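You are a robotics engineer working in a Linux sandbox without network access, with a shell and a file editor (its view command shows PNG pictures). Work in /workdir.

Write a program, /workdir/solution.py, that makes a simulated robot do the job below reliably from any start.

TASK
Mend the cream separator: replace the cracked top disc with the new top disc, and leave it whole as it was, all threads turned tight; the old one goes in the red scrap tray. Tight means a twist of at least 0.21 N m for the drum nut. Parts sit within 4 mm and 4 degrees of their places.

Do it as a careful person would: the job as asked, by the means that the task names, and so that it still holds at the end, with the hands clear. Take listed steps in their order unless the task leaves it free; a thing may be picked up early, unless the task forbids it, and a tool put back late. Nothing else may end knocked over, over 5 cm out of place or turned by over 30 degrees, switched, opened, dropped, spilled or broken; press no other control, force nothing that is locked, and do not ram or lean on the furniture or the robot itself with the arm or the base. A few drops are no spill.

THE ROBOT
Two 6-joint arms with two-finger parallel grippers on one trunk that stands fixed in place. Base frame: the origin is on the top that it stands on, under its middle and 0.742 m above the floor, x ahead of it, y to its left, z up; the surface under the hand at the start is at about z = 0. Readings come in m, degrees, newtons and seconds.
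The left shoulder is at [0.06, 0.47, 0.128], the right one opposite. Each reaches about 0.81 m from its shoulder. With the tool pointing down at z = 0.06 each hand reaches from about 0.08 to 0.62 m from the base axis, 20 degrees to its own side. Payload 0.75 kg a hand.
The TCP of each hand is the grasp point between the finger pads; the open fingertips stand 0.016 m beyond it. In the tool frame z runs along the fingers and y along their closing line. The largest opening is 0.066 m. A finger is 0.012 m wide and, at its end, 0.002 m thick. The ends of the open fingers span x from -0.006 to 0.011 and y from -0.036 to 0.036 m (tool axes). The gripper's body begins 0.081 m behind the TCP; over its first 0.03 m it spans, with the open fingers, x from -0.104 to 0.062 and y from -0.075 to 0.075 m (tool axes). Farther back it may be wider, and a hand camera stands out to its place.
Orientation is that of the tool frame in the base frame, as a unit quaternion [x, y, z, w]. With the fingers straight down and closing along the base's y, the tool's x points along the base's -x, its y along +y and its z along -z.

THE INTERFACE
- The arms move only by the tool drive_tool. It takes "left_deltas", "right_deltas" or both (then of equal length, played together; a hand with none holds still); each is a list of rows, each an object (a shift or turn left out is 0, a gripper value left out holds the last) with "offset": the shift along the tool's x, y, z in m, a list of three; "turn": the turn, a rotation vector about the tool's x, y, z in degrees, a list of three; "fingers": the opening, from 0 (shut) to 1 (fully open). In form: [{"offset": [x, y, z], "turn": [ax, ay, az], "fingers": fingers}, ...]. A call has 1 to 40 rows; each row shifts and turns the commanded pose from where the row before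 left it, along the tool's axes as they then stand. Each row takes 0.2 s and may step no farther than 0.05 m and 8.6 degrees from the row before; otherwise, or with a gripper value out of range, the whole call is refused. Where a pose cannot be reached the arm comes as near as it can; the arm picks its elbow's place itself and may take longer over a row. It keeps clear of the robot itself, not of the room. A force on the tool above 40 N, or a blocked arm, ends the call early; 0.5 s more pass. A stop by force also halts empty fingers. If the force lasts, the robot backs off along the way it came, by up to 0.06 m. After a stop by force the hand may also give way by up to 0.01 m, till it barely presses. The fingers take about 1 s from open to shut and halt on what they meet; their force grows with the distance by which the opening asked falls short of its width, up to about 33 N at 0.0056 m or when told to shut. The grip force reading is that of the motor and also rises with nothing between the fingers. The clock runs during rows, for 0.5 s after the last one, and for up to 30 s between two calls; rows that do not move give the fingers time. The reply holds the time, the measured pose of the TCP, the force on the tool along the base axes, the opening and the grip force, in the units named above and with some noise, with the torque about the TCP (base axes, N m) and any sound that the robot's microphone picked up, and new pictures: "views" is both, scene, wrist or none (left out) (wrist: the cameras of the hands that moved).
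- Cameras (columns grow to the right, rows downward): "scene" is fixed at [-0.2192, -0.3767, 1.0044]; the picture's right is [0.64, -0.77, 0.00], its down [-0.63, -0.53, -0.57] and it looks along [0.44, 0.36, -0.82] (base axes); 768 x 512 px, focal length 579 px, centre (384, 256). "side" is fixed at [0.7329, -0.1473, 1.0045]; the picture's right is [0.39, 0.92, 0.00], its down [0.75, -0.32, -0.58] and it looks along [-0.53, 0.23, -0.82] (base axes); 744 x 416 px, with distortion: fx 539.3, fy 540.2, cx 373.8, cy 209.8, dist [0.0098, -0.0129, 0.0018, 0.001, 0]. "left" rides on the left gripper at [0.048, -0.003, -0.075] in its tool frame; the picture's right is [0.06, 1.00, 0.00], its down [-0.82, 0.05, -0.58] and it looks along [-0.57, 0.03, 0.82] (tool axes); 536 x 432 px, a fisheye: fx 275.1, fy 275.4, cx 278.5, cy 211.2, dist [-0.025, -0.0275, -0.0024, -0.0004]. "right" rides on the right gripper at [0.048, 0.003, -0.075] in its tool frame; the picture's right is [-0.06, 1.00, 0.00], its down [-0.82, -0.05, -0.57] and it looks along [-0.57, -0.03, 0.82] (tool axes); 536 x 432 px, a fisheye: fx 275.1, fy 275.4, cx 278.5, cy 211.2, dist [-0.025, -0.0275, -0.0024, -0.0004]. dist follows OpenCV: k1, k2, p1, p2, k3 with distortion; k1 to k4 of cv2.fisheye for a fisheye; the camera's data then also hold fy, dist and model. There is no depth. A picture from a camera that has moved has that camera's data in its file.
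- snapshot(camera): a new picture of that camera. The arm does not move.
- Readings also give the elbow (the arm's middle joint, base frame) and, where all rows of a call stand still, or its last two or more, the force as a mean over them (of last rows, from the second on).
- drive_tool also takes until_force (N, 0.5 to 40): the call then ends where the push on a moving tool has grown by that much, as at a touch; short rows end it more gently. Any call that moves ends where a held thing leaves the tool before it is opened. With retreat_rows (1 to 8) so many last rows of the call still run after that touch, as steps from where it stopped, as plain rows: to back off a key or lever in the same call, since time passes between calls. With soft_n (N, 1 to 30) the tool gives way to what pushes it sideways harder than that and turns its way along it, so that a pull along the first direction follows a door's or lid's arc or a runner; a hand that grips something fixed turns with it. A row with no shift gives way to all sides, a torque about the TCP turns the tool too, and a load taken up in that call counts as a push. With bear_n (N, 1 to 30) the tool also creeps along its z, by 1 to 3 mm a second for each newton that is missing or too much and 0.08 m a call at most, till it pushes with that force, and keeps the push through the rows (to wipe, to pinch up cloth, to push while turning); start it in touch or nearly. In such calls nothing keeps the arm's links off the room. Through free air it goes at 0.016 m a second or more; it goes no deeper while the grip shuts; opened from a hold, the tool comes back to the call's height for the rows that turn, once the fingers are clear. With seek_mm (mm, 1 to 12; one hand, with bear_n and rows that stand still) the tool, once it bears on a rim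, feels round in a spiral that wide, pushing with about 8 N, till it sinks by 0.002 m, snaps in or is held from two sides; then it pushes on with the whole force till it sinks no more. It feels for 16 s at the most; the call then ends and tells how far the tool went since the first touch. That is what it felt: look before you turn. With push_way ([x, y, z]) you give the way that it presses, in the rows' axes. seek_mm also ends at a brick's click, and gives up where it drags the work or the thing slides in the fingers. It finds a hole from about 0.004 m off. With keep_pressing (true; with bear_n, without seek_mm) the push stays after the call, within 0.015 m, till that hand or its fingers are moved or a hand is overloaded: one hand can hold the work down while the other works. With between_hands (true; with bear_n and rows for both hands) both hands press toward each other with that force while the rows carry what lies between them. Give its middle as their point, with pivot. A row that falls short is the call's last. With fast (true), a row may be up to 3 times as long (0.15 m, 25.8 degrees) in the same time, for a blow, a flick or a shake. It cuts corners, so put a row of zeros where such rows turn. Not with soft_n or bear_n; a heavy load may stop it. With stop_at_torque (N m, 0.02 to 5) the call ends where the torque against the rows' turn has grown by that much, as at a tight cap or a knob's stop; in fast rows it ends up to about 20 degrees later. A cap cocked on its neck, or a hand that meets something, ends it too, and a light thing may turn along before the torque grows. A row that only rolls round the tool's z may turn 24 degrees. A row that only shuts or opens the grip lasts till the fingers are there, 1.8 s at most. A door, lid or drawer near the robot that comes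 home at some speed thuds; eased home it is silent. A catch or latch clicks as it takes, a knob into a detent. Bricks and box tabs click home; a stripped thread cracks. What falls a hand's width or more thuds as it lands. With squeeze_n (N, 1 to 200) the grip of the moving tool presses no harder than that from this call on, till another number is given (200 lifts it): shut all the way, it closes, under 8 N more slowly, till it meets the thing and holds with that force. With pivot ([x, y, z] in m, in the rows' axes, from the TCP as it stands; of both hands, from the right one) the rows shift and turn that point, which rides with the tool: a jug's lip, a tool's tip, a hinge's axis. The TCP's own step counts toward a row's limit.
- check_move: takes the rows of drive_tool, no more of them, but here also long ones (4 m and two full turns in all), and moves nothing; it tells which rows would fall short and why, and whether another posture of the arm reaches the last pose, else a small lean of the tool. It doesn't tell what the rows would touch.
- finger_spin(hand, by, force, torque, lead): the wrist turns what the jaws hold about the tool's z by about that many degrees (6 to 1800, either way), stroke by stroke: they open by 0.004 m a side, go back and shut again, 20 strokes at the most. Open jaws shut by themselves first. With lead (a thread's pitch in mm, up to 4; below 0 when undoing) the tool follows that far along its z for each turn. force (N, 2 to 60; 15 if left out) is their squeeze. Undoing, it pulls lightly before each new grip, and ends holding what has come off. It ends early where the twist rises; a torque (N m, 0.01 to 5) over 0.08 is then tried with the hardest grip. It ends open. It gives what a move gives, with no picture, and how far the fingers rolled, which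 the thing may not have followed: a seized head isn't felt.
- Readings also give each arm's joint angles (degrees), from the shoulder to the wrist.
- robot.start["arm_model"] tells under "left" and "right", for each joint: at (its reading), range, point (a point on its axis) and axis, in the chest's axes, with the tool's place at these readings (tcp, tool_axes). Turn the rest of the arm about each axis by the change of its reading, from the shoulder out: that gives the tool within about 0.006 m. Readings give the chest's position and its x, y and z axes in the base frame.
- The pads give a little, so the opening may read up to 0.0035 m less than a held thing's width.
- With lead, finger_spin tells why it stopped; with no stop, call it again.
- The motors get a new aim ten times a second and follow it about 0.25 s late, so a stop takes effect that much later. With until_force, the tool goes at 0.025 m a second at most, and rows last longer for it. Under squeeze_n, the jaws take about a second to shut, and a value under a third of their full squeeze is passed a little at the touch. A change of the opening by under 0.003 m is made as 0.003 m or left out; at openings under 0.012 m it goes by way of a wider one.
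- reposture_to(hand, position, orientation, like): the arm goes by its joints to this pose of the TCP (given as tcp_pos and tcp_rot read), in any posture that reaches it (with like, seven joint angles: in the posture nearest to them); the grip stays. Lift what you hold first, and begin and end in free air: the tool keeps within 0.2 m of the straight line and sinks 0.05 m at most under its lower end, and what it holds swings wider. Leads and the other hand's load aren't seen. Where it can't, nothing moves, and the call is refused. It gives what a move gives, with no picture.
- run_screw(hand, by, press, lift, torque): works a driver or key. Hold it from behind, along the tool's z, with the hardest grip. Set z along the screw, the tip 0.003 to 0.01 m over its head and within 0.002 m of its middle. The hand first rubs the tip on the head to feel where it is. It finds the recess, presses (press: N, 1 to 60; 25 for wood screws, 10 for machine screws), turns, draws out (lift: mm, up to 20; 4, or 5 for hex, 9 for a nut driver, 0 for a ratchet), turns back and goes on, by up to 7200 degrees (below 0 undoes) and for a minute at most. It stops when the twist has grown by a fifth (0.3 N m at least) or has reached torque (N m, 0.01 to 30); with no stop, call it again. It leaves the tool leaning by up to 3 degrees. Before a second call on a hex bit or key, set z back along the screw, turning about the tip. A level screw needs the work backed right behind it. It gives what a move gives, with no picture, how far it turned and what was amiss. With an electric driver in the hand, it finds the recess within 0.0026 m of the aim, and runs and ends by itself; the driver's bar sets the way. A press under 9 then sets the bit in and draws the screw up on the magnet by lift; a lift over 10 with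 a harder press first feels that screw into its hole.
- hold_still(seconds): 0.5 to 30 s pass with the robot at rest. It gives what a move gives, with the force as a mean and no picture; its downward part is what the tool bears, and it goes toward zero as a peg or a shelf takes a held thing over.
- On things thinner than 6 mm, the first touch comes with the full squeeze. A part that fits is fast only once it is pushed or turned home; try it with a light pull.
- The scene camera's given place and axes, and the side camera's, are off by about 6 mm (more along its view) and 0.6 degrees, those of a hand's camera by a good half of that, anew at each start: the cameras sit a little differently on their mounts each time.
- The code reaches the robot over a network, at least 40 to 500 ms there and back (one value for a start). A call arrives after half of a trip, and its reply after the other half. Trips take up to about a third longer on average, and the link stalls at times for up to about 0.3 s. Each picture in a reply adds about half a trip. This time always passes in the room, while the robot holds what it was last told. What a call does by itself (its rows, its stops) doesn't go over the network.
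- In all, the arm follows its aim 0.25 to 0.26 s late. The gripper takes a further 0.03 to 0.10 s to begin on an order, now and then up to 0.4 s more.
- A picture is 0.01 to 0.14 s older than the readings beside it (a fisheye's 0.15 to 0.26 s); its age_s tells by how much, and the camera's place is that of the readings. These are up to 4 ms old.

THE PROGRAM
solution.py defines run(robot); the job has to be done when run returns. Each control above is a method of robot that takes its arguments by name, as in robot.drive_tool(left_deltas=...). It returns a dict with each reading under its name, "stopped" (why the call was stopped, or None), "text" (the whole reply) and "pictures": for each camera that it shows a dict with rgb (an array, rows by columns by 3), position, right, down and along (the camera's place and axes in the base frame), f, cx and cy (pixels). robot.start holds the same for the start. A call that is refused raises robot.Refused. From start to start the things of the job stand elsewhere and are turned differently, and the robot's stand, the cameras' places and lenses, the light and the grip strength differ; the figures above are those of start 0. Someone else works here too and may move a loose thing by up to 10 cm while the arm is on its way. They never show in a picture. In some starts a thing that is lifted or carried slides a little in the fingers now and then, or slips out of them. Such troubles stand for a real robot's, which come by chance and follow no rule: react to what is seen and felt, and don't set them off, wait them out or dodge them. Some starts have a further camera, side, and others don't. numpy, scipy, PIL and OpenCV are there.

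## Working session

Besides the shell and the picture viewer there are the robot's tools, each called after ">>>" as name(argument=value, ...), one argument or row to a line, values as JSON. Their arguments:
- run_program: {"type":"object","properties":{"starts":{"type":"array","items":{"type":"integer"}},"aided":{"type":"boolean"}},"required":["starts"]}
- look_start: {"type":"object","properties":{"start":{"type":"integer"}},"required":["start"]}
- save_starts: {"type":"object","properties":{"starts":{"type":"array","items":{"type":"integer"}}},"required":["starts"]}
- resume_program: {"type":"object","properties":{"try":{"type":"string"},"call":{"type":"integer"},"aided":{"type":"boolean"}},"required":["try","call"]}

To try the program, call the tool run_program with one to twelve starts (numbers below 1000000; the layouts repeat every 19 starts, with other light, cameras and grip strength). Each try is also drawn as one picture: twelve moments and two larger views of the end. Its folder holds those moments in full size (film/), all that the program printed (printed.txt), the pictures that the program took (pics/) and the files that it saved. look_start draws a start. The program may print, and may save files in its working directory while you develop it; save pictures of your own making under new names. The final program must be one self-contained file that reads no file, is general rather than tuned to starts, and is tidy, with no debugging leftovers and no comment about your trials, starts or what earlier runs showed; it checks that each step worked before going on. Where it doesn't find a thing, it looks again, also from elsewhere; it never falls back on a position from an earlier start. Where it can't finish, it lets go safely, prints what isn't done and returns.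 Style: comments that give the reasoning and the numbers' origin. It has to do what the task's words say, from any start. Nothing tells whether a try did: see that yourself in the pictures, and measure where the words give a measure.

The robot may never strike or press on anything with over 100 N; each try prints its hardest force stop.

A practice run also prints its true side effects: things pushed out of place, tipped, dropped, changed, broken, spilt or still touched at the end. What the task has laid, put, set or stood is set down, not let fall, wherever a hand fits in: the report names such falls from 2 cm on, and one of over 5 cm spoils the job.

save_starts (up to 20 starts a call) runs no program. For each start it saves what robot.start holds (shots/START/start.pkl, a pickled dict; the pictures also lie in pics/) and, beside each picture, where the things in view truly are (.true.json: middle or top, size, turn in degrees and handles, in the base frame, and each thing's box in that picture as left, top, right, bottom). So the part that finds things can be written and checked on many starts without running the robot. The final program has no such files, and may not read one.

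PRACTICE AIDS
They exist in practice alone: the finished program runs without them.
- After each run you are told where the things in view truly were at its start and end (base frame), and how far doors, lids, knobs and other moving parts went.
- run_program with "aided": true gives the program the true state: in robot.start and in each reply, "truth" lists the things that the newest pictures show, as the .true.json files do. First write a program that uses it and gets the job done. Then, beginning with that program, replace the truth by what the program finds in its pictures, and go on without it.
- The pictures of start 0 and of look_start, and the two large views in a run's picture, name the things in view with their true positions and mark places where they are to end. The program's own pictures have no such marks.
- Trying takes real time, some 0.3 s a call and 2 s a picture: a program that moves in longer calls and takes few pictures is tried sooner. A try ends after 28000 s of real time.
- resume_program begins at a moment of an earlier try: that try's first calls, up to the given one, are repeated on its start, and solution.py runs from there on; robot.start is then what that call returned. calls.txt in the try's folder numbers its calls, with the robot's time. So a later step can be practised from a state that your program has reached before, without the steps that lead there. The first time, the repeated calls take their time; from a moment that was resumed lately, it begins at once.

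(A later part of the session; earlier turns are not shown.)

```bash
cd /workdir; wc -l src/*.py; cat src/a_geometry.py src/b_sight.py
```

```text
  167 src/a_geometry.py
  294 src/b_sight.py
   73 src/c_parts.py
  221 src/d_arm.py
  208 src/e_scene.py
  116 src/f_plan.py
  418 src/g_job.py
 1497 total
from collections import Counter, namedtuple
from contextlib import suppress
from types import SimpleNamespace

import cv2
import numpy as np
from scipy.linalg import block_diag
from scipy.spatial.transform import Rotation

MM = 0.001
DEG = np.pi / 180
UP = np.array([0.0, 0.0, 1.0])


class Mishap(Exception):
    """A step didn't work out, but may do so at another attempt."""


# ------------------------------------------------------------------ rigid motions

def pose(at=(0, 0, 0), turn=(0, 0, 0)):
    """A 4 x 4 pose from a place and a rotation (a vector in radians, or a matrix)."""
    T = np.eye(4)
    T[:3, :3] = turn if np.ndim(turn) == 2 else Rotation.from_rotvec(np.array(turn, float)).as_matrix()
    T[:3, 3] = at
    return T


def inverse(T):
    return pose(-T[:3, :3].T @ T[:3, 3], T[:3, :3].T)


def carry(T, points):
    return np.asarray(points) @ T[:3, :3].T + T[:3, 3]


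def turn_of(T):
    return Rotation.from_matrix(T[:3, :3]).as_rotvec()


def unit(v):
    return v / (np.linalg.norm(v, axis=-1, keepdims=True) + 1e-12)


def screw(twist):
    """The motion that a small twist (shift, then turn about the origin) leads to."""
    shift, turn = twist[:3], twist[3:]
    swirl = np.cross(turn, shift)
    return pose(shift + swirl / 2 + np.cross(turn, swirl) / 6, turn)


def adjoint(T):
    """Rewrites a twist given in the frame T in the axes of T's parent."""
    A = np.zeros((6, 6))
    A[:3, :3] = A[3:, 3:] = T[:3, :3]
    A[:3, 3:] = np.cross(T[:3, 3], T[:3, :3].T).T
    return A


def raised(T, height):
    return pose(height * UP) @ T


def camera_pose(picture):
    axes = np.array([picture["right"], picture["down"], picture["along"]], float).T
    return pose(picture["position"], Rotation.from_matrix(axes).as_matrix())


def heading_of(T):
    return np.arctan2(T[1, 0] - T[0, 1], T[0, 0] + T[1, 1])


def levelled(T, height):
    """The pose stood upright at that height, with the same heading."""
    return pose((*T[:2, 3], height), heading_of(T) * UP)


def spread(side, up, tilt, spin, about=(0, 0, 0)):
    """The covariance of a pose, from standard deviations in mm and in degrees about a point."""
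    A = adjoint(pose(about))
    return A @ np.diag(np.square([side * MM, side * MM, up * MM, tilt * DEG, tilt * DEG, spin * DEG])) @ A.T


def crowding(gap, wanted):
    """A cost that sets in where a gap is less than wanted, and is infinite where there is none."""
    return np.where(gap > 0, 4 * np.square(np.maximum(1 - gap / wanted, 0)), np.inf)


# ------------------------------------------------------------------ shapes

class Lathe:
    """A solid of revolution. Its outline lists (radius, height) in mm with the solid on the
    left, and how well the circle at that corner and the flank after it show in a picture."""

    def __init__(self, outline, place=np.eye(4)):
        outline = np.array(outline, float)
        self.corners = np.vstack([outline[:, :2], outline[:1, :2]]) * MM
        self.circles, self.flanks = outline[:, 2], outline[:, 3]
        self.place = place

    def contour(self, eye, gap):
        """Points, tangents and weights of the edges as seen from the eye, about gap apart,
        and for each a way off the surface, from where its visibility is tested."""
        eye = carry(inverse(self.place), eye)
        runs = np.diff(self.corners, axis=0)
        normals = unit(runs[:, ::-1] * [1, -1])
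        rows = []
        for i, (r, z) in enumerate(self.corners[:-1]):
            if self.circles[i]:
                angles = np.linspace(0, 2 * np.pi, int(np.clip(6.3 * r / gap, 10, 160)), endpoint=False)
                out = unit(normals[i - 1] + normals[i])
                rows += [(a, r, z, 0, 1, 0, *out, self.circles[i], i, 0) for a in angles]
            # A flank's silhouette lies where its normal is square to the line of sight.
            count = int(np.linalg.norm(runs[i]) / gap)
            if self.flanks[i] and normals[i, 0] > 0.05:
                side = (r - normals[i, 1] / normals[i, 0] * (eye[2] - z)) / np.hypot(*eye[:2])
                if abs(side) < 0.97:
                    along = unit(runs[i])
                    rows += [(np.arctan2(eye[1], eye[0]) + sign * np.arccos(side), *(self.corners[i] + t * runs[i]),
                              along[0], 0, along[1], *normals[i], self.flanks[i], i, t)
                             for t in (np.arange(count) + 0.5) / max(count, 1) for sign in (1, -1)]
        rows = np.array(rows).reshape(-1, 11)
        radial = np.c_[np.cos(rows[:, 0]), np.sin(rows[:, 0]), 0 * rows[:, 0]]
        points = radial * rows[:, 1:2] + UP * rows[:, 2:3]
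        tangents = radial * rows[:, 3:4] + np.cross(UP, radial) * rows[:, 4:5] + UP * rows[:, 5:6]
        outward = radial * rows[:, 6:7] + UP * rows[:, 7:8]
        R = self.place[:3, :3]
        return carry(self.place, points), tangents @ R.T, rows[:, 8], outward @ R.T

    def hides(self, points, eye):
        """Whether the way from each point to the eye passes through one of the outline's cones."""
        back = inverse(self.place)
        P = carry(back, points)
        E = carry(back, eye) - P
        r, z = self.corners[:-1].T
        dr, dz = np.diff(self.corners, axis=0).T
        dz = np.where(np.abs(dz) < 2e-5, 2e-5, dz)
        start, rise = r + dr / dz * (P[:, 2:] - z), dr / dz * E[:, 2:]
        a = np.sum(E[:, :2] ** 2, 1)[:, None] - rise ** 2
        b = np.sum(P[:, :2] * E[:, :2], 1)[:, None] - start * rise
        c = np.sum(P[:, :2] ** 2, 1)[:, None] - start ** 2
        square = b * b - a * c
        hidden = np.zeros(len(P), bool)
        for sign in (1, -1):
            t = (sign * np.sqrt(np.maximum(square, 0)) - b) / a
            share = (P[:, 2:] + t * E[:, 2:] - z) / dz
            hidden |= np.any((square > 0) & (t > 0) & (t < 1) & (share >= 0) & (share <= 1), 1)
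        return hidden


class Wire:
    """A line of edges through corners given in mm. It hides nothing."""

    def __init__(self, corners, weight=1.0, closed=True):
        self.corners = np.array(list(corners) + list(corners[:1]) * closed) * MM
        self.weight = weight

    def contour(self, eye, gap):
        runs = np.diff(self.corners, axis=0)
        ends = np.r_[0, np.cumsum(np.linalg.norm(runs, axis=1))]
        marks = np.arange(gap / 2, ends[-1], gap)
        i = np.searchsorted(ends, marks) - 1
        points = self.corners[i] + unit(runs[i]) * (marks - ends[i])[:, None]
        return points, unit(runs[i]), np.full(len(i), self.weight), unit(eye - points)

    def hides(self, points, eye):
        return np.zeros(len(points), bool)


# ------------------------------------------------------------------ where things are believed to be

class Frame:
    """A pose relative to a parent (or to the room), with its error as a part of the belief."""

    def __init__(self, belief, local, covariance, parent=None):
        self.belief, self.local, self.parent = belief, local, parent
        self.index = belief.add(self, covariance)

    def pose(self):
        return self.local if self.parent is None else self.parent.pose() @ self.local

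    def jacobian(self):
        """The twist of this frame in the room per unit of each of the belief's errors."""
        J = np.zeros((6, len(self.belief.covariance))) if self.parent is None else self.parent.jacobian()
        J[:, self.index] += adjoint(self.pose())
        return J

    def rides_on(self, frame):
        return self is frame or self.parent is not None and self.parent.rides_on(frame)

    def correct(self, error):
        self.local = self.local @ screw(error)

    def loosen(self, covariance):
        """Admits that the frame may have moved by that much, in its own axes."""
        self.belief.covariance[self.index, self.index] += covariance

    def reset(self, local, covariance, parent=None):
        """Forgets all that was known of the pose."""
        self.local, self.parent = local, parent
        self.belief.covariance[self.index] = self.belief.covariance[:, self.index] = 0
        self.loosen(covariance)

    def hand_to(self, parent):
        """From now on the frame rides with another parent. Its place and doubt stay."""
        T, before = self.pose(), self.jacobian()
        self.parent, self.local = parent, T if parent is None else inverse(parent.pose()) @ T
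        change = np.eye(len(self.belief.covariance))
        change[self.index] += adjoint(inverse(T)) @ (before - self.jacobian())
        self.belief.covariance = change @ self.belief.covariance @ change.T


class Part(Frame):
    """A thing on the table. Its frame lies in the middle of its foot, z up along its axis.
    Until it is found it is kept far below the floor, where it hides nothing."""

    def __init__(self, belief, name, shapes):
        super().__init__(belief, np.eye(4), np.zeros((6, 6)))
        self.name, self.shapes = name, shapes
        belief.parts.append(self)
        self.forget()

    def forget(self):
        self.reset(pose(-9 * UP), np.zeros((6, 6)))

    def found(self):
        return self.pose()[2, 3] > -1

    def detail(self, shape):
        """One of the part's shapes, to be fitted by itself."""
        return SimpleNamespace(pose=self.pose, jacobian=self.jacobian, shapes=[shape])


class Belief:
    """One Kalman filter over the errors of arms, cameras and parts. Every picture ties some of
    them together, so the arms are calibrated while the parts are measured."""

    def __init__(self):
        self.frames, self.parts, self.covariance = [], [], np.zeros((0, 0))

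    def add(self, frame, covariance):
        index = slice(len(self.covariance), len(self.covariance) + len(covariance))
        self.frames.append(frame)
        self.covariance = np.pad(self.covariance, (0, len(covariance)))
        self.covariance[index, index] = covariance
        return index

    def correct(self, errors):
        for frame in self.frames:
            frame.correct(errors[frame.index])

    def save(self):
        return self.covariance.copy(), [(frame.local.copy(), frame.parent) for frame in self.frames]

    def restore(self, saved):
        self.covariance = saved[0].copy()
        for frame, (local, parent) in zip(self.frames, saved[1]):
            frame.local, frame.parent = local.copy(), parent


# ------------------------------------------------------------------ pictures

class View:
    """One picture with its lens and the frame of its camera."""

    BINS = 8        # edges are sorted by their direction into so many bins

    def __init__(self, picture, camera):
        self.camera, self.rgb = camera, picture["rgb"]
        self.focal = np.array([picture["f"], picture.get("fy", picture["f"])])
        self.centre = np.array([picture["cx"], picture["cy"]]) - 0.5      # pixel centres are whole numbers here
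        self.fisheye = picture.get("model") == "fisheye"
        self.lens = np.array(picture.get("dist", np.zeros(5)), float)
        self.image = cv2.GaussianBlur(self.rgb.astype(np.float32), (0, 0), 0.7)
        self.open = np.zeros(self.rgb.shape[:2], np.uint8)       # 1 where the room can be seen
        self.open[3:-3, 3:-3] = 1
        self.nearness = {}

    def project(self, points):
        """The pixels of points given in the camera's axes."""
        x, y, z = np.moveaxis(points, -1, 0)
        k = self.lens
        if self.fisheye:
            r = np.hypot(x, y) + 1e-12
            angle = np.minimum(np.arctan2(r, z), 1.35)           # the lens's polynomial folds back beyond
            s = angle * angle
            scale = angle * (1 + s * (k[0] + s * (k[1] + s * (k[2] + s * k[3])))) / r
            u, v = x * scale, y * scale
        else:
            x, y = (np.clip(c / np.maximum(z, MM), -1.5, 1.5) for c in (x, y))
            s = x * x + y * y
            scale = 1 + s * (k[0] + s * (k[1] + s * k[4]))
            u = x * scale + 2 * k[2] * x * y + k[3] * (s + 2 * x * x)
            v = y * scale + 2 * k[3] * x * y + k[2] * (s + 2 * y * y)
        return np.stack([u, v], -1) * self.focal + self.centre

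    def pixels(self, points):
        return self.project(carry(inverse(self.camera.pose()), points))

    def read(self, layer, pixels, *first):
        """The values of a map at these pixels; beyond the picture, those of its border."""
        height, width = layer.shape[-2:]
        column = np.clip(pixels[..., 0] + 0.5, 0, width - 1).astype(int)
        row = np.clip(pixels[..., 1] + 0.5, 0, height - 1).astype(int)
        return layer[(*first, row, column)]

    def edge_map(self, blur):
        """For each direction, how much nearer to such an edge a pixel is than those around it.
        Taking off the surroundings keeps busy patches, like the leaflet, from attracting a fit."""
        if not self.nearness:
            even = 100 * np.log(self.image + 60)                 # lifts the edges in the shade
            dx, dy = cv2.Sobel(even, -1, 1, 0), cv2.Sobel(even, -1, 0, 1)
            edges = cv2.Canny((4 * dx).astype(np.int16), (4 * dy).astype(np.int16), 40, 75, L2gradient=True) > 0
            way = np.arctan2(np.sum(2 * dx * dy, 2), np.sum(dx * dx - dy * dy, 2)) / (2 * np.pi) * self.BINS
            apart = [np.abs((way - b + self.BINS / 2) % self.BINS - self.BINS / 2) for b in range(self.BINS)]
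            self.nearness[0] = [cv2.distanceTransform(np.uint8(~(edges & (a < 0.9) & (self.open > 0))), cv2.DIST_L2, 3)
                                for a in apart]
        if blur not in self.nearness:
            near = [np.exp(-0.5 * np.square(d / blur)) for d in self.nearness[0]]
            self.nearness[blur] = np.array([(n - 0.7 * cv2.blur(n, (41, 41))) * self.open for n in near])
        return self.nearness[blur]

    def snap(self, pixels, normals, sigma):
        """How far along its normal the likeliest edge lies from each pixel, and how sure that is."""
        steps = np.arange(-np.ceil(2.5 * sigma) - 1, np.ceil(2.5 * sigma) + 1.1, 0.5)
        line = pixels[:, None] + steps[:, None] * normals[:, None]
        colours = 0
        for aside in (-1.5, 0, 1.5):                             # a mean along the edge quiets the grain
            grid = np.float32(line + aside * (normals[:, None, ::-1] * [1, -1]))
            colours = colours + cv2.remap(self.image, grid[..., 0], grid[..., 1], cv2.INTER_CUBIC) / 3
        slope = np.linalg.norm(colours[:, 2:] - colours[:, :-2], axis=2)
        before, here, after = slope[:, :-2], slope[:, 1:-1], slope[:, 2:]
        peak = (here >= before) & (here > after)
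        offsets = steps[2:-2] + peak * 0.25 * (before - after) / np.minimum(before - 2 * here + after, -1e-6)
        faint = 0.03 * (colours[:, 2:-2].mean(2) + 60)           # the slope that grain and wood alone give
        sure = peak * here ** 2 / (here ** 2 + faint ** 2) * (0.6 + 0.4 * here / (here.max(1)[:, None] + 1e-6))
        best = np.argmax(sure * np.exp(-0.5 * np.square(offsets / sigma)), 1)
        each = np.arange(len(pixels))
        return offsets[each, best], sure[each, best]


class Outline:
    """The edges of some parts as one view ought to show them."""

    def __init__(self, view, parts, spacing=4.0):
        camera = view.camera.pose()
        eye, pieces = camera[:3, 3], []
        for number, part in enumerate(parts):
            T = part.pose()
            gap = spacing * np.linalg.norm(T[:3, 3] + 0.03 * T[:3, 2] - eye) / view.focal[0]
            for shape in part.shapes:
                points, tangents, weights, outward = shape.contour(carry(inverse(T), eye), gap)
                pieces.append((carry(T, points), tangents @ T[:3, :3].T, weights, outward @ T[:3, :3].T,
                               np.full(len(points), number)))
        points, tangents, weights, outward, owners = map(np.concatenate, zip(*pieces))
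        seen = np.ones(len(points), bool)
        for part in view.camera.belief.parts:
            back = inverse(part.pose())
            for shape in part.shapes:
                seen[seen] = ~shape.hides(carry(back, (points + 0.4 * MM * outward)[seen]), carry(back, eye))
        self.points, self.weights, self.owners = points[seen], weights[seen], owners[seen]
        local = carry(inverse(camera), self.points)
        self.pixels = view.project(local)
        # How a pixel moves with its point, and from that the edge's normal in the picture.
        self.slopes = np.stack([view.project(local + 1e-5 * axis) - self.pixels for axis in camera[:3, :3]], 2) / 1e-5
        self.normals = unit(np.einsum("nij,nj->ni", self.slopes, tangents[seen]))[:, ::-1] * [1, -1]
        self.bins = np.round(np.arctan2(*self.normals.T[::-1]) / np.pi * View.BINS).astype(int) % View.BINS
        self.open = view.read(view.open, self.pixels) > 0


class Fit:
    """Fits the edges of some parts to one view. All poses that the belief allows are written as
    a vector z of independent unit errors; z is searched by sampling and then polished."""

    def __init__(self, view, parts):
        self.view, self.parts, self.belief = view, parts, view.camera.belief
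        relative = np.vstack([part.jacobian() - view.camera.jacobian() for part in parts])
        values, vectors = np.linalg.eigh(relative @ self.belief.covariance @ relative.T)
        self.errors = self.belief.covariance @ relative.T @ (vectors[:, values > 1e-11] / np.sqrt(values[values > 1e-11]))
        self.twists = (relative @ self.errors).reshape(len(parts), 6, -1)
        self.start = [frame.local.copy() for frame in self.belief.frames]
        self.z = np.zeros(self.errors.shape[1])
        self.eye = np.eye(len(self.z))

    def set(self, z):
        for frame, local in zip(self.belief.frames, self.start):
            frame.local = local.copy()
        self.belief.correct(self.errors @ z)
        self.z = z

    def motion(self, outline):
        """How the outline's points move with z."""
        twists = self.twists[outline.owners]
        return twists[:, :3] + np.cross(twists[:, 3:], outline.points[:, :, None], axis=1)

    def guesses(self, count):
        """The likeliest values of z that lie apart, by a search that narrows from 8 to 2 px."""
        outline = Outline(self.view, self.parts)
        near = np.flatnonzero(np.linalg.norm(outline.pixels - self.view.centre, axis=1) < 400)
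        if len(near) < 12:
            return [self.z]
        some = near[::len(near) // 160 + 1]
        motion = self.motion(outline)[some]
        flow = outline.slopes[some] @ motion
        metric = np.einsum("nij,nik->jk", flow, flow) / len(some)        # squared pixels per z
        if np.trace(metric) < 1.5 ** 2:
            return [self.z]
        camera = self.view.camera.pose()
        points, motion = carry(inverse(camera), outline.points[some]), (camera[:3, :3].T @ motion).reshape(-1, len(self.z))
        weights = 40 * outline.weights[some] / outline.weights[some].sum()
        dice = np.random.default_rng(0)
        tries = np.vstack([self.z, 1.3 * dice.normal(size=(2500, len(self.z)))])
        for blur in (8, 8, 4, 4, 2, 2) if np.trace(metric) > 6 ** 2 else (4, 2, 2):
            pixels = self.view.project(np.float32(points + (tries @ motion.T).reshape(len(tries), -1, 3)))
            scores = self.view.read(self.view.edge_map(blur), pixels, outline.bins[some]) @ weights - 0.25 * np.sum(tries ** 2, 1)
            left, best = tries[np.argsort(-scores)], []
            while len(left) and len(best) < 30:
                best.append(left[0])
                left = left[np.sum((left - left[0]) @ metric * (left - left[0]), 1) > (0.8 * blur) ** 2]
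            jitter = np.linalg.cholesky(np.linalg.inv(3 * self.eye + metric / (0.4 * blur) ** 2))
            tries = np.vstack([best, np.repeat(best, 30, 0) + dice.normal(size=(30 * len(best), len(self.z))) @ jitter.T])
        return best[:count]

    def polish(self, z, sigmas):
        """Gauss-Newton steps from z. Returns how well the result fits."""
        self.set(z)
        outline = Outline(self.view, self.parts)
        shown = outline.open
        pixels, normals, owners = outline.pixels[shown], outline.normals[shown], outline.owners[shown]
        flow = (outline.slopes @ self.motion(outline))[shown]
        rows = np.einsum("ni,nij->nj", normals, flow)
        totals = np.bincount(owners, outline.weights[shown], len(self.parts))
        # The errors of neighbouring points go together, so a part counts as 80 points at the most.
        weights = outline.weights[shown] / (1 + totals / 80)[owners]
        self.information, self.shown, self.support = 0 * self.eye, totals, 0 * totals
        if len(rows) < 8:
            return -np.inf
        for sigma in sigmas:
            offsets, sure = self.view.snap(pixels + flow @ (z - self.z), normals, sigma)
            match = sure * np.exp(-0.5 * np.square(offsets / sigma))
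            self.information = rows.T @ (rows * (weights * match)[:, None]) / 0.7 ** 2
            z = z + np.linalg.solve(self.eye + self.information, rows.T @ (weights * match * offsets) / 0.7 ** 2 - z)
        self.set(z)
        self.support = np.bincount(owners, outline.weights[shown] * match, len(self.parts)) / (totals + 1e-9)
        return np.sum(weights * (match - 0.25)) - 0.5 * z @ z

    def search(self, count=6):
        results = [(self.polish(z, (2.5, 1.8, 1.2, 1.0)), self.z) for z in self.guesses(count)]
        self.score = self.polish(max(results, key=lambda result: result[0])[1], (1.5, 1.0, 1.0, 1.0))
        return self

    def match(self):
        """The share of the edges in view that the picture bears out."""
        return self.support @ self.shown / (self.shown.sum() + 1e-9)

    def accept(self):
        self.belief.covariance = self.belief.covariance - self.errors @ (
            self.eye - np.linalg.inv(self.eye + self.information)) @ self.errors.T

    def reject(self):
        self.set(0 * self.z)
```

```bash
cd /workdir; cat src/c_parts.py src/d_arm.py
```

```text
# ------------------------------------------------------------------ the parts

def rounded(length, width, radius, height):
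    """The corners of a rounded rectangle, in mm."""
    return [((length / 2 - radius) * np.sign(np.cos(middle)) + radius * np.cos(a),
             (width / 2 - radius) * np.sign(np.sin(middle)) + radius * np.sin(a), height)
            for middle in np.radians([45, 135, 225, 315]) for a in middle + np.radians([-45, -15, 15, 45])]


def pipe(height):
    """A spout's pipe, which leaves its ring along x and droops by 6 degrees."""
    return Lathe([(5, 0, 0, 0), (8, 0, 0, 1), (6.5, 54.7, 1, 0), (5, 54.7, 0.5, 0)],
                 pose((61 * MM, 0, height * MM), (0, 96.3 * DEG, 0)))


def label(half, low, high):
    """The red label on the base's cone, which faces along -x."""
    arc = np.radians(np.linspace(180 - half, 180 + half, 9))
    return Wire([(r * np.cos(a), r * np.sin(a), z) for (r, z), way in ((low, 1), (high, -1)) for a in arc[::way]], 1.5)


DISC = Lathe([(7.7, 21, 0.3, 0), (25, 0, 0, 0), (29.3, 0, 1, 1), (13, 20, 0.3, 1), (13, 33, 1, 0), (7.7, 33, 1.5, 0)])
SHAPES = {
    "board": [Wire(rounded(320, 760, 1, 12), 0.5)],
    "base": [Lathe([(0, 0, 0, 0), (72.5, 0, 0.5, 0), (74, 12, 0, 1), (65, 67, 0, 0), (63.5, 70, 0.5, 0), (38, 70, 0.3, 0.6),
                    (38, 88.5, 0.6, 0), (36, 90, 0.6, 0), (23.3, 90, 1, 1), (8.8, 106, 0.3, 0), (6.7, 106, 0, 1), (6.7, 132, 0.5, 0),
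                    (5.8, 132, 0, 1), (5.8, 143, 0, 0), (5, 144, 1, 0), (0, 144, 0, 0)]),
             label(28.4, (72.6, 21.7), (68.7, 46.6))],
    "tray": [Wire(rounded(125, 110, 10, 28)), Wire(rounded(119, 104, 7, 4), 0.3), Wire(rounded(125, 110, 10, 0), 0.3)],
    "old disc": [DISC],
    "new disc": [DISC],
    "hood": [Lathe([(33, 0, 0, 0), (36, 0, 0.7, 0.5), (36, 8, 1, 0.5), (19, 27, 0.7, 0.5), (19, 42, 1, 0), (7.7, 42, 1, 0),
                    (7.7, 38, 0.3, 0), (16, 38, 0, 0), (16, 26, 0, 0), (33, 7, 0, 0)])],
    "nut": [Lathe([(6, 0, 0, 0), (15, 0, 0.7, 0.7), (15, 12, 1, 0), (6, 12, 0.5, 0)])],
    "blue spout": [Lathe([(40, 0, 0.3, 0), (63, 0, 1, 1), (63, 40, 1, 0), (59, 40, 1, 0), (59, 4, 0.2, 0),
                          (43, 4, 0.2, 0), (43, 24, 0.7, 0), (40, 24, 0.7, 0)]), pipe(14.6)],
    "yellow spout": [Lathe([(40, 7, 0.3, 0), (53, 7, 0, 0), (53, 0, 0, 0), (56, 0, 0.5, 0.5), (56, 7, 0, 0), (63, 7, 1, 1),
                            (63, 47, 1, 0), (59, 47, 1, 0), (59, 11, 0.2, 0), (43, 11, 0.2, 0), (43, 31, 0.7, 0),
                            (40, 31, 0.7, 0)]), pipe(22.2)],
    "bowl": [Lathe([(0, 7, 0, 0), (53, 7, 0, 0), (53, 0, 0, 0), (56, 0, 0.5, 0.5), (56, 7, 0, 0), (63, 7, 0.7, 1), (72, 33, 0, 1),
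                    (76.4, 75, 1, 0), (71.8, 75, 0.7, 0), (68, 33, 0, 0), (60, 10.6, 1, 0), (3.5, 10.6, 1.5, 0), (0, 10.6, 0, 0)])],
}

# Upright cylinders (x, y, top, radius) that cover each thing, the widest first.
COVER = {name: np.array(cylinders) * MM for name, cylinders in {
    "base": [(0, 0, 70, 74), (0, 0, 90, 38), (0, 0, 106, 23), (0, 0, 144, 7)],
    "old disc": [(0, 0, 8, 30), (0, 0, 20, 22), (0, 0, 33, 13)],
    "new disc": [(0, 0, 8, 30), (0, 0, 20, 22), (0, 0, 33, 13)],
    "hood": [(0, 0, 14, 36), (0, 0, 27, 28), (0, 0, 42, 19)],
    "nut": [(0, 0, 12, 15)],
    "blue spout": [(0, 0, 40, 63), (78, 0, 22, 14), (104, 0, 20, 14)],
    "yellow spout": [(0, 0, 47, 63), (78, 0, 30, 14), (104, 0, 27, 14)],
    "bowl": [(0, 0, 75, 77)],
    "tray": [(0, 0, 28, 55)] + [(x, y, 28, 42) for x in (-30, 30) for y in (-22.5, 22.5)],
}.items()}

# How each part is handled, in mm and degrees. The middle of the pads goes to 'radius' and 'height':
# the wide parts are pinched by their wall, the others by their neck. 'slope' tips the hand outward,
# by the wall's own slope and some 3 degrees for the sag of a thing held at one side. The fingers
# come in at 'opening' and read 'width' on a good grip. From 'entry' above its seat downward the
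# part has little play, so there it is lined up before it goes on.
Handling = namedtuple("Handling", "radius height slope opening width entry")
HANDLING = {
    "bowl": Handling(73.3, 65.5, 9, 22, 3, 12),
    "yellow spout": Handling(61, 40.5, 3, 20, 3, 12),
    "blue spout": Handling(61, 33.5, 3, 20, 3, 32),
    "nut": Handling(0, 12.5, 0, 46, 28, 16),
    "hood": Handling(0, 39, 0, 56, 37, 20),
    "old disc": Handling(0, 32, 0, 46, 24, 37),
    "new disc": Handling(0, 32, 0, 46, 24, 37),
}


# ------------------------------------------------------------------ the arms

TIP = np.array([3, 0, 15.5]) * MM       # the middle between the fingertips, in the tool frame
PAD = np.array([3, 0, 7]) * MM          # the middle of what the pads cover of a part
FULL_OPENING = 0.066
ROLL_LIMIT = 170 * DEG                  # the wrist rolls to 175 degrees

# The +y finger in mm, its y counted from half the opening, as measured in the hands' own pictures:
# its three sharpest edges, and a line round all of it that the camera sees.
FINGER_EDGES = [[(-1.2, 0.1, 14.5), (-22.8, 6.1, -44.4)], [(-1.5, -0.1, 15.1), (7.5, 0, 15.2)],
                [(8.9, 1.9, 15.3), (15.1, 15.5, -15.6)]]
FINGER_SHADOW = np.array([(-19, 5, -59), (-27, 5, -52), (-23, 5, -44), (-1.5, -1, 16.5), (9.5, 2.5, 16.5),
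                          (16, 17, -14.5), (25, 20, -38), (25, 29, -39), (28, 33, -50)]) * MM


class Arm(Frame):
    """A hand whose true pose is its reading, bent by errors that the pictures bring to light:
    six joint offsets, a shift of the arm's foot, and a rest that wanders as the arm moves.
    The sizes of these errors are those found by fitting pictures taken all over the table."""

    LASTING = np.square(np.r_[np.array([1.5, 0.6, 0.6, 3, 1.6, 1.6]) * DEG, [2 * MM] * 3])
    WANDER = spread(0.8, 0.8, 0.2, 0.25)

    def __init__(self, robot, belief, side):
        self.robot, self.side = robot, side
        self.held, self.wide = None, FULL_OPENING       # the part in the hand, and the opening that frees it
        model = robot.start["arm_model"][side]
        joints = np.array(model["point"])
        self.shoulder = joints[1] + robot.start["chest position"]
        self.upper, self.fore, self.hand = np.linalg.norm([joints[3] - joints[1], joints[5] - joints[3],
                                                           joints[5] - model["tcp"]], axis=1)
        self.home = self.poses(self.shoulder * [1, 0.92, 1] + [0.22, 0, 0.17], -UP, 0)
        super().__init__(belief, np.zeros(15), block_diag(np.diag(self.LASTING), self.WANDER))
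        self.reading = None
        self.take(robot.start)
        self.mount = inverse(self.reading) @ camera_pose(robot.start["pictures"][side])
        self.camera = Frame(belief, self.mount.copy(), spread(3, 4, 0.3, 0.3), self)

    # -- kinematics

    def posture(self, at, way):
        """Wrist, elbow and the axes of elbow, forearm and wrist for tools at 'at' that point
        along 'way', with the elbow up. Takes single vectors or arrays of them."""
        wrist = at - self.hand * way
        span = wrist - self.shoulder
        length = np.linalg.norm(span, axis=-1, keepdims=True)
        across = unit(np.cross(UP, span))
        along = np.minimum((length ** 2 + self.upper ** 2 - self.fore ** 2) / (2 * length), self.upper)
        elbow = self.shoulder + unit(span) * along + np.cross(unit(span), across) * np.sqrt(self.upper ** 2 - along ** 2)
        forearm = unit(wrist - elbow)
        return wrist, elbow, across, forearm, unit(np.cross(forearm, way))

    def roll(self, T):
        """The angle of the last joint for these tool poses."""
        hinge = self.posture(T[..., :3, 3], T[..., :3, 2])[4]
        return np.arctan2(np.sum(np.cross(hinge, T[..., :3, 1]) * T[..., :3, 2], -1), np.sum(hinge * T[..., :3, 1], -1))

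    def poses(self, at, way, roll):
        """The tool poses with these places, directions and angles of the last joint."""
        hinge, roll = self.posture(at, way)[4], np.asarray(roll)[..., None]
        closing = hinge * np.cos(roll) + np.cross(way, hinge) * np.sin(roll)
        T = np.zeros(closing.shape[:-1] + (4, 4))
        T[..., :3, :] = np.stack(np.broadcast_arrays(np.cross(closing, way), closing, way, at), -1)
        T[..., 3, 3] = 1
        return T

    def strain(self, T):
        """A cost for each tool pose: 0 where the arm is at ease, infinite where it can't go.
        The wrist bends to 126 degrees, and below 15 the forearm would whirl round."""
        wrist, _, _, forearm, _ = self.posture(T[..., :3, 3], T[..., :3, 2])
        spare = self.upper + self.fore - np.linalg.norm(wrist - self.shoulder, axis=-1)
        bend = np.arccos(np.clip(np.sum(forearm * T[..., :3, 2], -1), -1, 1)) / DEG
        roll = np.abs(self.roll(T))
        return (2 * crowding(np.minimum(spare - 4 * MM, 0.44 - spare), 45 * MM) + 0.3 * np.square(roll / 2)
                + 3 * crowding(np.minimum(bend - 15, 124 - bend), 10) + 3 * crowding(ROLL_LIMIT - roll, 20 * DEG))

    def twists(self, reading):
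        wrist, elbow, across, forearm, hinge = self.posture(reading[:3, 3], reading[:3, 2])
        axes = np.array([UP, across, across, forearm, hinge, reading[:3, 2]])
        through = np.array([self.shoulder, self.shoulder, elbow, wrist, wrist, wrist])
        return np.c_[np.r_[np.cross(through, axes).T, axes.T], np.eye(6, 3)]

    def truth(self, reading):
        return screw(self.twists(reading) @ self.local[:9]) @ reading @ screw(self.local[9:])

    def pose(self):
        return self.truth(self.reading)

    def jacobian(self):
        J = np.zeros((6, len(self.belief.covariance)))
        J[:, self.index] = np.c_[self.twists(self.reading), adjoint(self.pose())]
        return J

    def correct(self, error):
        self.local = self.local + error

    def register(self, reading):
        """Takes a new reading. The farther the hand has gone, the less the wandering error is known."""
        if self.reading is not None:
            step = inverse(self.reading) @ reading
            keep = np.exp(-np.linalg.norm(step[:3, 3]) / 0.15 - np.linalg.norm(turn_of(step)) / 2 - 0.01)
            wander = slice(self.index.start + 9, self.index.stop)
            self.local[9:] *= keep
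            self.belief.covariance[wander] *= keep
            self.belief.covariance[:, wander] *= keep
            self.belief.covariance[wander, wander] += (1 - keep ** 2) * self.WANDER
        self.reading = reading

    # -- motion

    def take(self, reply):
        self.register(pose(reply[self.side + "_tcp_pos"], Rotation.from_quat(reply[self.side + "_tcp_rot"]).as_matrix()))
        self.opening = reply[self.side + "_opening"]
        self.push = reply[self.side + "_wrist_force"][2]
        self.twist = -self.reading[:3, 2] @ reply[self.side + "_wrist_torque"]

    def has_lost(self):
        """Whether the fingers have shut much farther than the held part would let them."""
        width = HANDLING[self.held.name].width * MM if self.held else 0
        return self.held and self.opening < max(width - 6 * MM, 0.45 * width)

    def drive(self, rows, **stops):
        """Plays the rows. Returns whether all of them ran."""
        for first in range(0, len(rows), 40):
            try:
                reply = self.robot.drive_tool(**{self.side + "_deltas": rows[first:first + 40]}, views="none", **stops)
            except self.robot.Refused as refusal:
                raise Mishap(f"a move was refused ({refusal})") from None
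            self.take(reply)
            if self.has_lost():
                raise Mishap(f"the {self.held.name} has slipped out of the fingers")
            if reply["stopped"]:
                return False
        return True

    def line(self, start, end, count):
        """Poses along the straight line, rolling the way that the wrist's stops allow."""
        t = np.linspace(0, 1, count + 1)[:, None]
        return self.poses(start[:3, 3] * (1 - t) + end[:3, 3] * t, unit(start[:3, 2] * (1 - t) + end[:3, 2] * t),
                          self.roll(start) * (1 - t[:, 0]) + self.roll(end) * t[:, 0])

    def move(self, *targets, step=0.03, **stops):
        """Moves the true tool through these poses. The rows are laid from the reading on, so the
        joints' friction makes the hand fall short by some millimetres, but never overshoot."""
        rows, start = [], self.reading
        for target in targets:
            end = target
            for _ in range(3):
                end = end @ inverse(self.truth(end)) @ target
            rough = self.line(start, end, 12)
            swing = 12 * max(np.linalg.norm(turn_of(inverse(a) @ b)) for a, b in zip(rough, rough[1:]))
            path = self.line(start, end, int(max(np.linalg.norm(end[:3, 3] - start[:3, 3]) / step, swing / (7 * DEG))) + 1)
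            for a, b in zip(path, path[1:]):
                change = inverse(a) @ b
                rows.append({"offset": change[:3, 3].tolist(), "turn": (turn_of(change) / DEG).tolist()})
            start = end
        return self.drive(rows + [{}], **stops)

    def near(self, target, within, height, point):
        """Whether a point of the tool is that near its place, sideways and in height, and the tool is turned right."""
        miss = carry(target, point) - carry(self.pose(), point)
        return (np.linalg.norm(miss[:2]) < within and abs(miss[2]) < height
                and np.linalg.norm(turn_of(inverse(self.pose()) @ target)) < 1.5 * DEG)

    def settle(self, target, within, height, point=TIP):
        """Corrects until the tool is near the target. Shoulder and elbow break loose in jumps of
        up to 8 mm, mostly in height, so the last bit sideways is left to the wrist."""
        for _ in range(8):
            if self.near(target, within, height, point):
                return
            now = self.pose()
            miss = carry(target, point) - carry(now, point)
            wrist = carry(now, -self.hand * UP)
            lever = carry(now, point) - wrist
            swung = pose(wrist, np.cross(lever, miss * [1, 1, 0]) / (lever @ lever)) @ pose(-wrist) @ now
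            if self.near(target, 4 * MM, height, point) and np.linalg.norm(turn_of(inverse(swung) @ target)) < 1.3 * DEG:
                self.move(swung)
            else:
                self.move(raised(target, -miss[2] * (abs(miss[2]) < height)), step=0.02)

    def lower(self, target):
        """Goes gently down to a pose. Returns the height that is left where something bears the hand.
        A long way ends up to 12 mm too low, so it is aimed short. Friction reads as up to 7 N
        and can trip a stop on force, so it takes twice that, or two stops, to prove a touch."""
        left, halts = self.pose()[2, 3] - target[2, 3], 0
        for _ in range(12):
            if left < 1.5 * MM:
                break
            ran = self.move(raised(target, 8 * MM * (left > 16 * MM)), step=4 * MM, until_force=10)
            before, left = left, self.pose()[2, 3] - target[2, 3]
            halts = halts + (not ran) if before - left < 1 * MM else 0
            if halts > 1 or self.push > 14:
                break
        return left

    def spin(self, angle, lead=0.0, step=20 * DEG, **stops):
        """Rolls the tool about its own axis, going ahead by 'lead' for each full turn."""
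        count = int(abs(angle) / step) + 1
        row = {"turn": [0, 0, angle / count / DEG], "offset": [0, 0, lead * angle / count / (2 * np.pi)]}
        return self.drive([row] * count, **stops)

    def fingers(self, opening):
        self.wide = opening or self.wide
        self.drive([{"fingers": opening / FULL_OPENING}, {}])

    def balls(self, opening):
        """Balls (x, y, z, radius) in the tool frame that cover the fingers, the gripper's body and its camera."""
        half = opening / 2 / MM
        fingers = [(x, sign * (half + y), z, r) for sign in (1, -1)
                   for x, y, z, r in ((3, 1, 11, 6), (2, 6, -5, 12), (0, 11, -25, 20), (0, 15, -48, 28))]
        body = [(x, y, -106, 27) for x in (-80, -25, 40) for y in (-52, 0, 52)]
        return np.array(fingers + body + [(60, 0, -90, 32), (0, 0, -160, 60), (0, 0, -210, 55)]) * MM

    def bulk(self):
        """Balls in the room that cover the whole arm with a margin, for blanking it out of pictures."""
        T, balls = self.pose(), self.balls(self.opening)
        wrist, elbow = self.posture(T[:3, 3], T[:3, 2])[:2]
        links = np.vstack([np.linspace(self.shoulder, elbow, 7), np.linspace(elbow, wrist, 7)])
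        return np.r_[np.c_[carry(T, balls[:, :3]), balls[:, 3] + 20 * MM], np.c_[links, [0.06] * 7 + [0.08] * 7]]
```

```bash
cd /workdir; cat src/e_scene.py
```

```text
# ------------------------------------------------------------------ finding things

BOARD_TOP = 12 * MM
BOARD_HALF = np.array([0.16, 0.38])
# Each part's seat on the base: its height and heading, and the play that it has there (mm, degrees).
SEATS = {"old disc": (90, 0, 0.5), "hood": (90, 0, 0.5), "nut": (132, 0, 0.3),
         "blue spout": (70, 110, 1), "yellow spout": (103, -110, 1.5), "bowl": (143, 0, 2)}
TILE = 0.08
TILES = np.array([(x, y, BOARD_TOP) for x in np.arange(0.1, 0.55, TILE) for y in np.arange(-0.44, 0.45, TILE)])


class Scene:
    """The arms, the cameras and the parts, and the ways of looking at them."""

    def __init__(self, robot):
        self.robot, self.belief = robot, Belief()
        self.arms = {side: Arm(robot, self.belief, side) for side in ("left", "right")}
        self.fixed = {name: Frame(self.belief, camera_pose(picture), spread(6, 9, 0.6, 0.6))
                      for name, picture in robot.start["pictures"].items() if name not in self.arms}
        self.parts = {name: Part(self.belief, name, shapes) for name, shapes in SHAPES.items()}
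        self.base, self.board, self.tray = (self.parts[name] for name in ("base", "board", "tray"))
        self.seats = {}
        for name, (height, heading, play) in SEATS.items():
            self.seats[name] = Frame(self.belief, pose(height * MM * UP, heading * DEG * UP),
                                     spread(0, 0, 0, 8 if heading else 0), self.base)
            self.parts[name].reset(np.eye(4), spread(play, 0.2, 0.1, 0), self.seats[name])
        self.seats["new disc"] = self.seats["old disc"]
        self.spouts = [self.parts["blue spout"], self.parts["yellow spout"]]

    def family(self, frame):
        return [part for part in self.belief.parts if part.rides_on(frame)]

    def loose(self):
        """The things that stand on the table by themselves, as far as they have been found."""
        return [part for part in self.belief.parts if part.parent is None and part is not self.board and part.found()]

    def jostle(self):
        """Admits that a touch may have pushed the separator, and the spouts on it within their play."""
        self.base.loosen(spread(0.6, 0, 0, 0))
        for spout in self.spouts:
            if spout.rides_on(self.base):
                spout.loosen(spread(0.7, 0, 0, 1.5))

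    # -- pictures

    def fixed_views(self):
        views = [View(self.robot.snapshot(camera=name)["pictures"][name], camera) for name, camera in self.fixed.items()]
        for view in views:
            for ball in np.vstack([arm.bulk() for arm in self.arms.values()]):
                radius = view.focal[0] * ball[3] / np.linalg.norm(ball[:3] - view.camera.pose()[:3, 3])
                cv2.circle(view.open, np.int32(view.pixels(ball[:3])), int(radius), 0, -1)
        return views

    def hand_view(self, arm, masked=True):
        picture = self.robot.snapshot(camera=arm.side)["pictures"][arm.side]
        arm.register(camera_pose(picture) @ inverse(arm.mount))
        view = View(picture, arm.camera)
        height, width = view.open.shape
        rows, columns = np.mgrid[:height, :width]
        view.open[np.hypot(columns - view.centre[0], rows - view.centre[1]) > 1.01 * view.focal[0]] = 0    # the lens's rim
        for sign, border in ((1, width), (-1, 0)) if masked else ():
            corners = (FINGER_SHADOW + [0, arm.opening / 2, 0]) * [1, sign, 1]
            line = view.pixels(carry(arm.pose(), np.concatenate(np.linspace(corners[:-1], corners[1:], 4, axis=1))))
            cv2.fillPoly(view.open, [np.int32(np.vstack([line, (border, line[-1, 1]), (border, height), (line[0, 0], height)]))], 0)
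        return view

    def calibrate(self, arm):
        """Finds the hand's camera from how it sees the fingers."""
        fingers = Part(self.belief, "fingers", [Wire((np.array(edge) + [0, arm.opening / 2 / MM, 0]) * [1, sign, 1], 1, False)
                                                for edge in FINGER_EDGES for sign in (1, -1)])
        fingers.reset(np.eye(4), spread(0.15, 0.15, 0, 0), arm)
        self.see(self.hand_view(arm, masked=False), [fingers])
        self.belief.parts.remove(fingers)

    def see(self, view, parts, least=0.5):
        """Corrects the belief by this view, if at least that share of the parts' edges shows."""
        fit = Fit(view, parts).search()
        seen = fit.shown.sum() > 10 and fit.match() > least
        fit.accept() if seen else fit.reject()
        return seen

    def follow(self, view, part, doubts, only=None, least=0.45):
        """Sees a part with all that rides on it, allowing for ever more movement until it fits.
        A fit that needs more freedom has to be clearly better than the one before."""
        saved, best = self.belief.save(), (-np.inf, 0, None)
        for doubt in doubts:
            self.belief.restore(saved)
            part.loosen(doubt)
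            fit = Fit(view, only or self.family(part)).search()
            fit.accept()
            if fit.shown.sum() > 10 and fit.score > best[0] + 2:
                best = fit.score, fit.match(), self.belief.save()
            if best[1] > 0.65:
                break
        self.belief.restore(best[2] if best[1] > least else saved)
        return best[1] > least

    def see_pipes(self, view):
        """A spout's ring fits however it is turned, so its heading is found from its pipe alone."""
        for spout in self.spouts:
            self.follow(view, spout, [0, spread(0, 0, 0, 6)], [spout.detail(spout.shapes[1])], least=0.6)

    def see_board(self):
        """The separator stands in the middle of its board."""
        self.board.reset(pose(-BOARD_TOP * UP), spread(10, 0, 0, 3), self.base)
        self.board.hand_to(None)
        for view in self.fixed_views():
            self.see(view, [self.board], least=0.3)

    # -- searching

    def scan(self, view, part, tiles, headings, reach):
        """Slides the part's outline over the table. Returns the best poses that lie apart."""
        steps = np.arange(-reach, reach + MM, 5 * MM)
        shifts = np.array([(x, y, 0) for x in steps for y in steps])
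        found, part.parent = [], None
        for tile in tiles:
            for heading in headings:
                part.local = pose(tile, heading * DEG * UP)
                outline = Outline(view, self.family(part))
                some = slice(None, None, len(outline.points) // 400 + 1)
                pixels = view.pixels(outline.points[some] + shifts[:, None])
                weights = outline.weights[some] / (outline.weights[some].sum() + 20)
                scores = view.read(view.edge_map(3), pixels, outline.bins[some]) @ weights
                found.append((scores.max(), pose(tile + shifts[scores.argmax()], heading * DEG * UP)))
        best = []
        for _, T in sorted(found, key=lambda item: -item[0]):
            if all(np.linalg.norm(T[:3, 3] - other[:3, 3]) > 0.02 for other in best):
                best.append(T)
        return best

    def overhang(self, T):
        """How far a place lies beyond the board's edge; negative on the board."""
        return np.max(np.abs(carry(inverse(self.board.pose()), T[:3, 3])[:2]) - BOARD_HALF)

    def plausible(self, view, part, T):
        """No part stands inside another or in the leaflet, and the tray is red: its hue is below
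        20 degrees, that of the wood above."""
        if part is self.base:
            return True
        if carry(inverse(self.board.pose()), T[:3, 3])[0] > BOARD_HALF[0] or any(
                np.linalg.norm(T[:2, 3] - other.pose()[:2, 3]) < 0.8 * (COVER[part.name][0, 3] + COVER[other.name][0, 3])
                for other in self.loose() if other is not part):
            return False
        inside = view.pixels(carry(T, [(x, y, 0.02) for x in (-0.04, 0, 0.04) for y in (-0.035, 0, 0.035)]))
        hue, saturation, _ = view.read(cv2.cvtColor(view.rgb, cv2.COLOR_RGB2HSV).transpose(2, 0, 1), inside, slice(None))
        return part is not self.tray or np.mean(((hue <= 10) | (hue > 170)) & (saturation > 90)) > 0.6

    def find(self, part, views, within=np.inf):
        """Searches each view for the part, up to that far from where it was, and takes the
        place that all the views together bear out best."""
        saved, best = self.belief.save(), (0, None)
        tiles = TILES[np.linalg.norm(TILES[:, :2] - part.pose()[:2, 3], axis=1) < within + 0.7 * TILE]
        headed = part in (self.base, self.tray, *self.spouts)
        for view in views:
            places = self.scan(view, part, tiles, range(0, 180, 15) if part is self.tray else [0], TILE / 2)
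            for T in [T for T in places if self.plausible(view, part, T)][:5]:
                if headed:
                    T = self.scan(view, part, [T[:3, 3]], range(0, 360, 6), 5 * MM)[0]
                # A thing with its middle on the board stands flat. Else it lies on the table or aslant over the edge.
                flat = part is self.base or self.overhang(T) < -10 * MM
                part.reset(T if flat else raised(T, -BOARD_TOP / 2),
                           spread(15, 0.3, 0.1, 6 * headed) if flat else spread(15, 5, 9, 6 * headed))
                score = self.witness(part, [view] + [other for other in views if other is not view])
                if score > best[0]:
                    best = score, self.belief.save()
                self.belief.restore(saved)
            self.belief.restore(saved)
        self.belief.restore(best[1] or saved)
        return best[1] is not None

    def witness(self, part, views):
        """Fits a part that was just found in the first view to all views, and adds up how well that goes.
        True places show 72 % of their edges or more, the best of false ones about 64 %."""
        score = 0
        for view in views:
            fit = Fit(view, self.family(part)).search()
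            if fit.shown.sum() > 12 and fit.match() > (0.66 if view is views[0] else 0.5):
                fit.accept()
                score += fit.score
            else:
                fit.reject()
                if view is views[0]:
                    break
        return score

    def missing(self, part, views):
        """Whether some view ought to show the part where it is believed to be, and none does."""
        matches = []
        for view in views:
            fit = Fit(view, self.family(part)).search()
            fit.reject()
            matches += [fit.match()] * bool(fit.shown.sum() > 15)
        return bool(matches) and max(matches) < 0.5

    def moved(self):
        """Checks with the fixed cameras that the loose things stand where they did. Returns those that don't."""
        views, moved = self.fixed_views(), []
        for part in self.loose():
            before = part.pose()[:3, 3]
            part.loosen(spread(1.5, 0, 0, 0))       # fixed cameras and hands never quite agree
            if self.missing(part, views) and self.find(part, views, within=0.12):
                moved += [part] * bool(np.linalg.norm(part.pose()[:3, 3] - before) > 15 * MM)
        for view in views:
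            self.see_pipes(view)
        return moved
```

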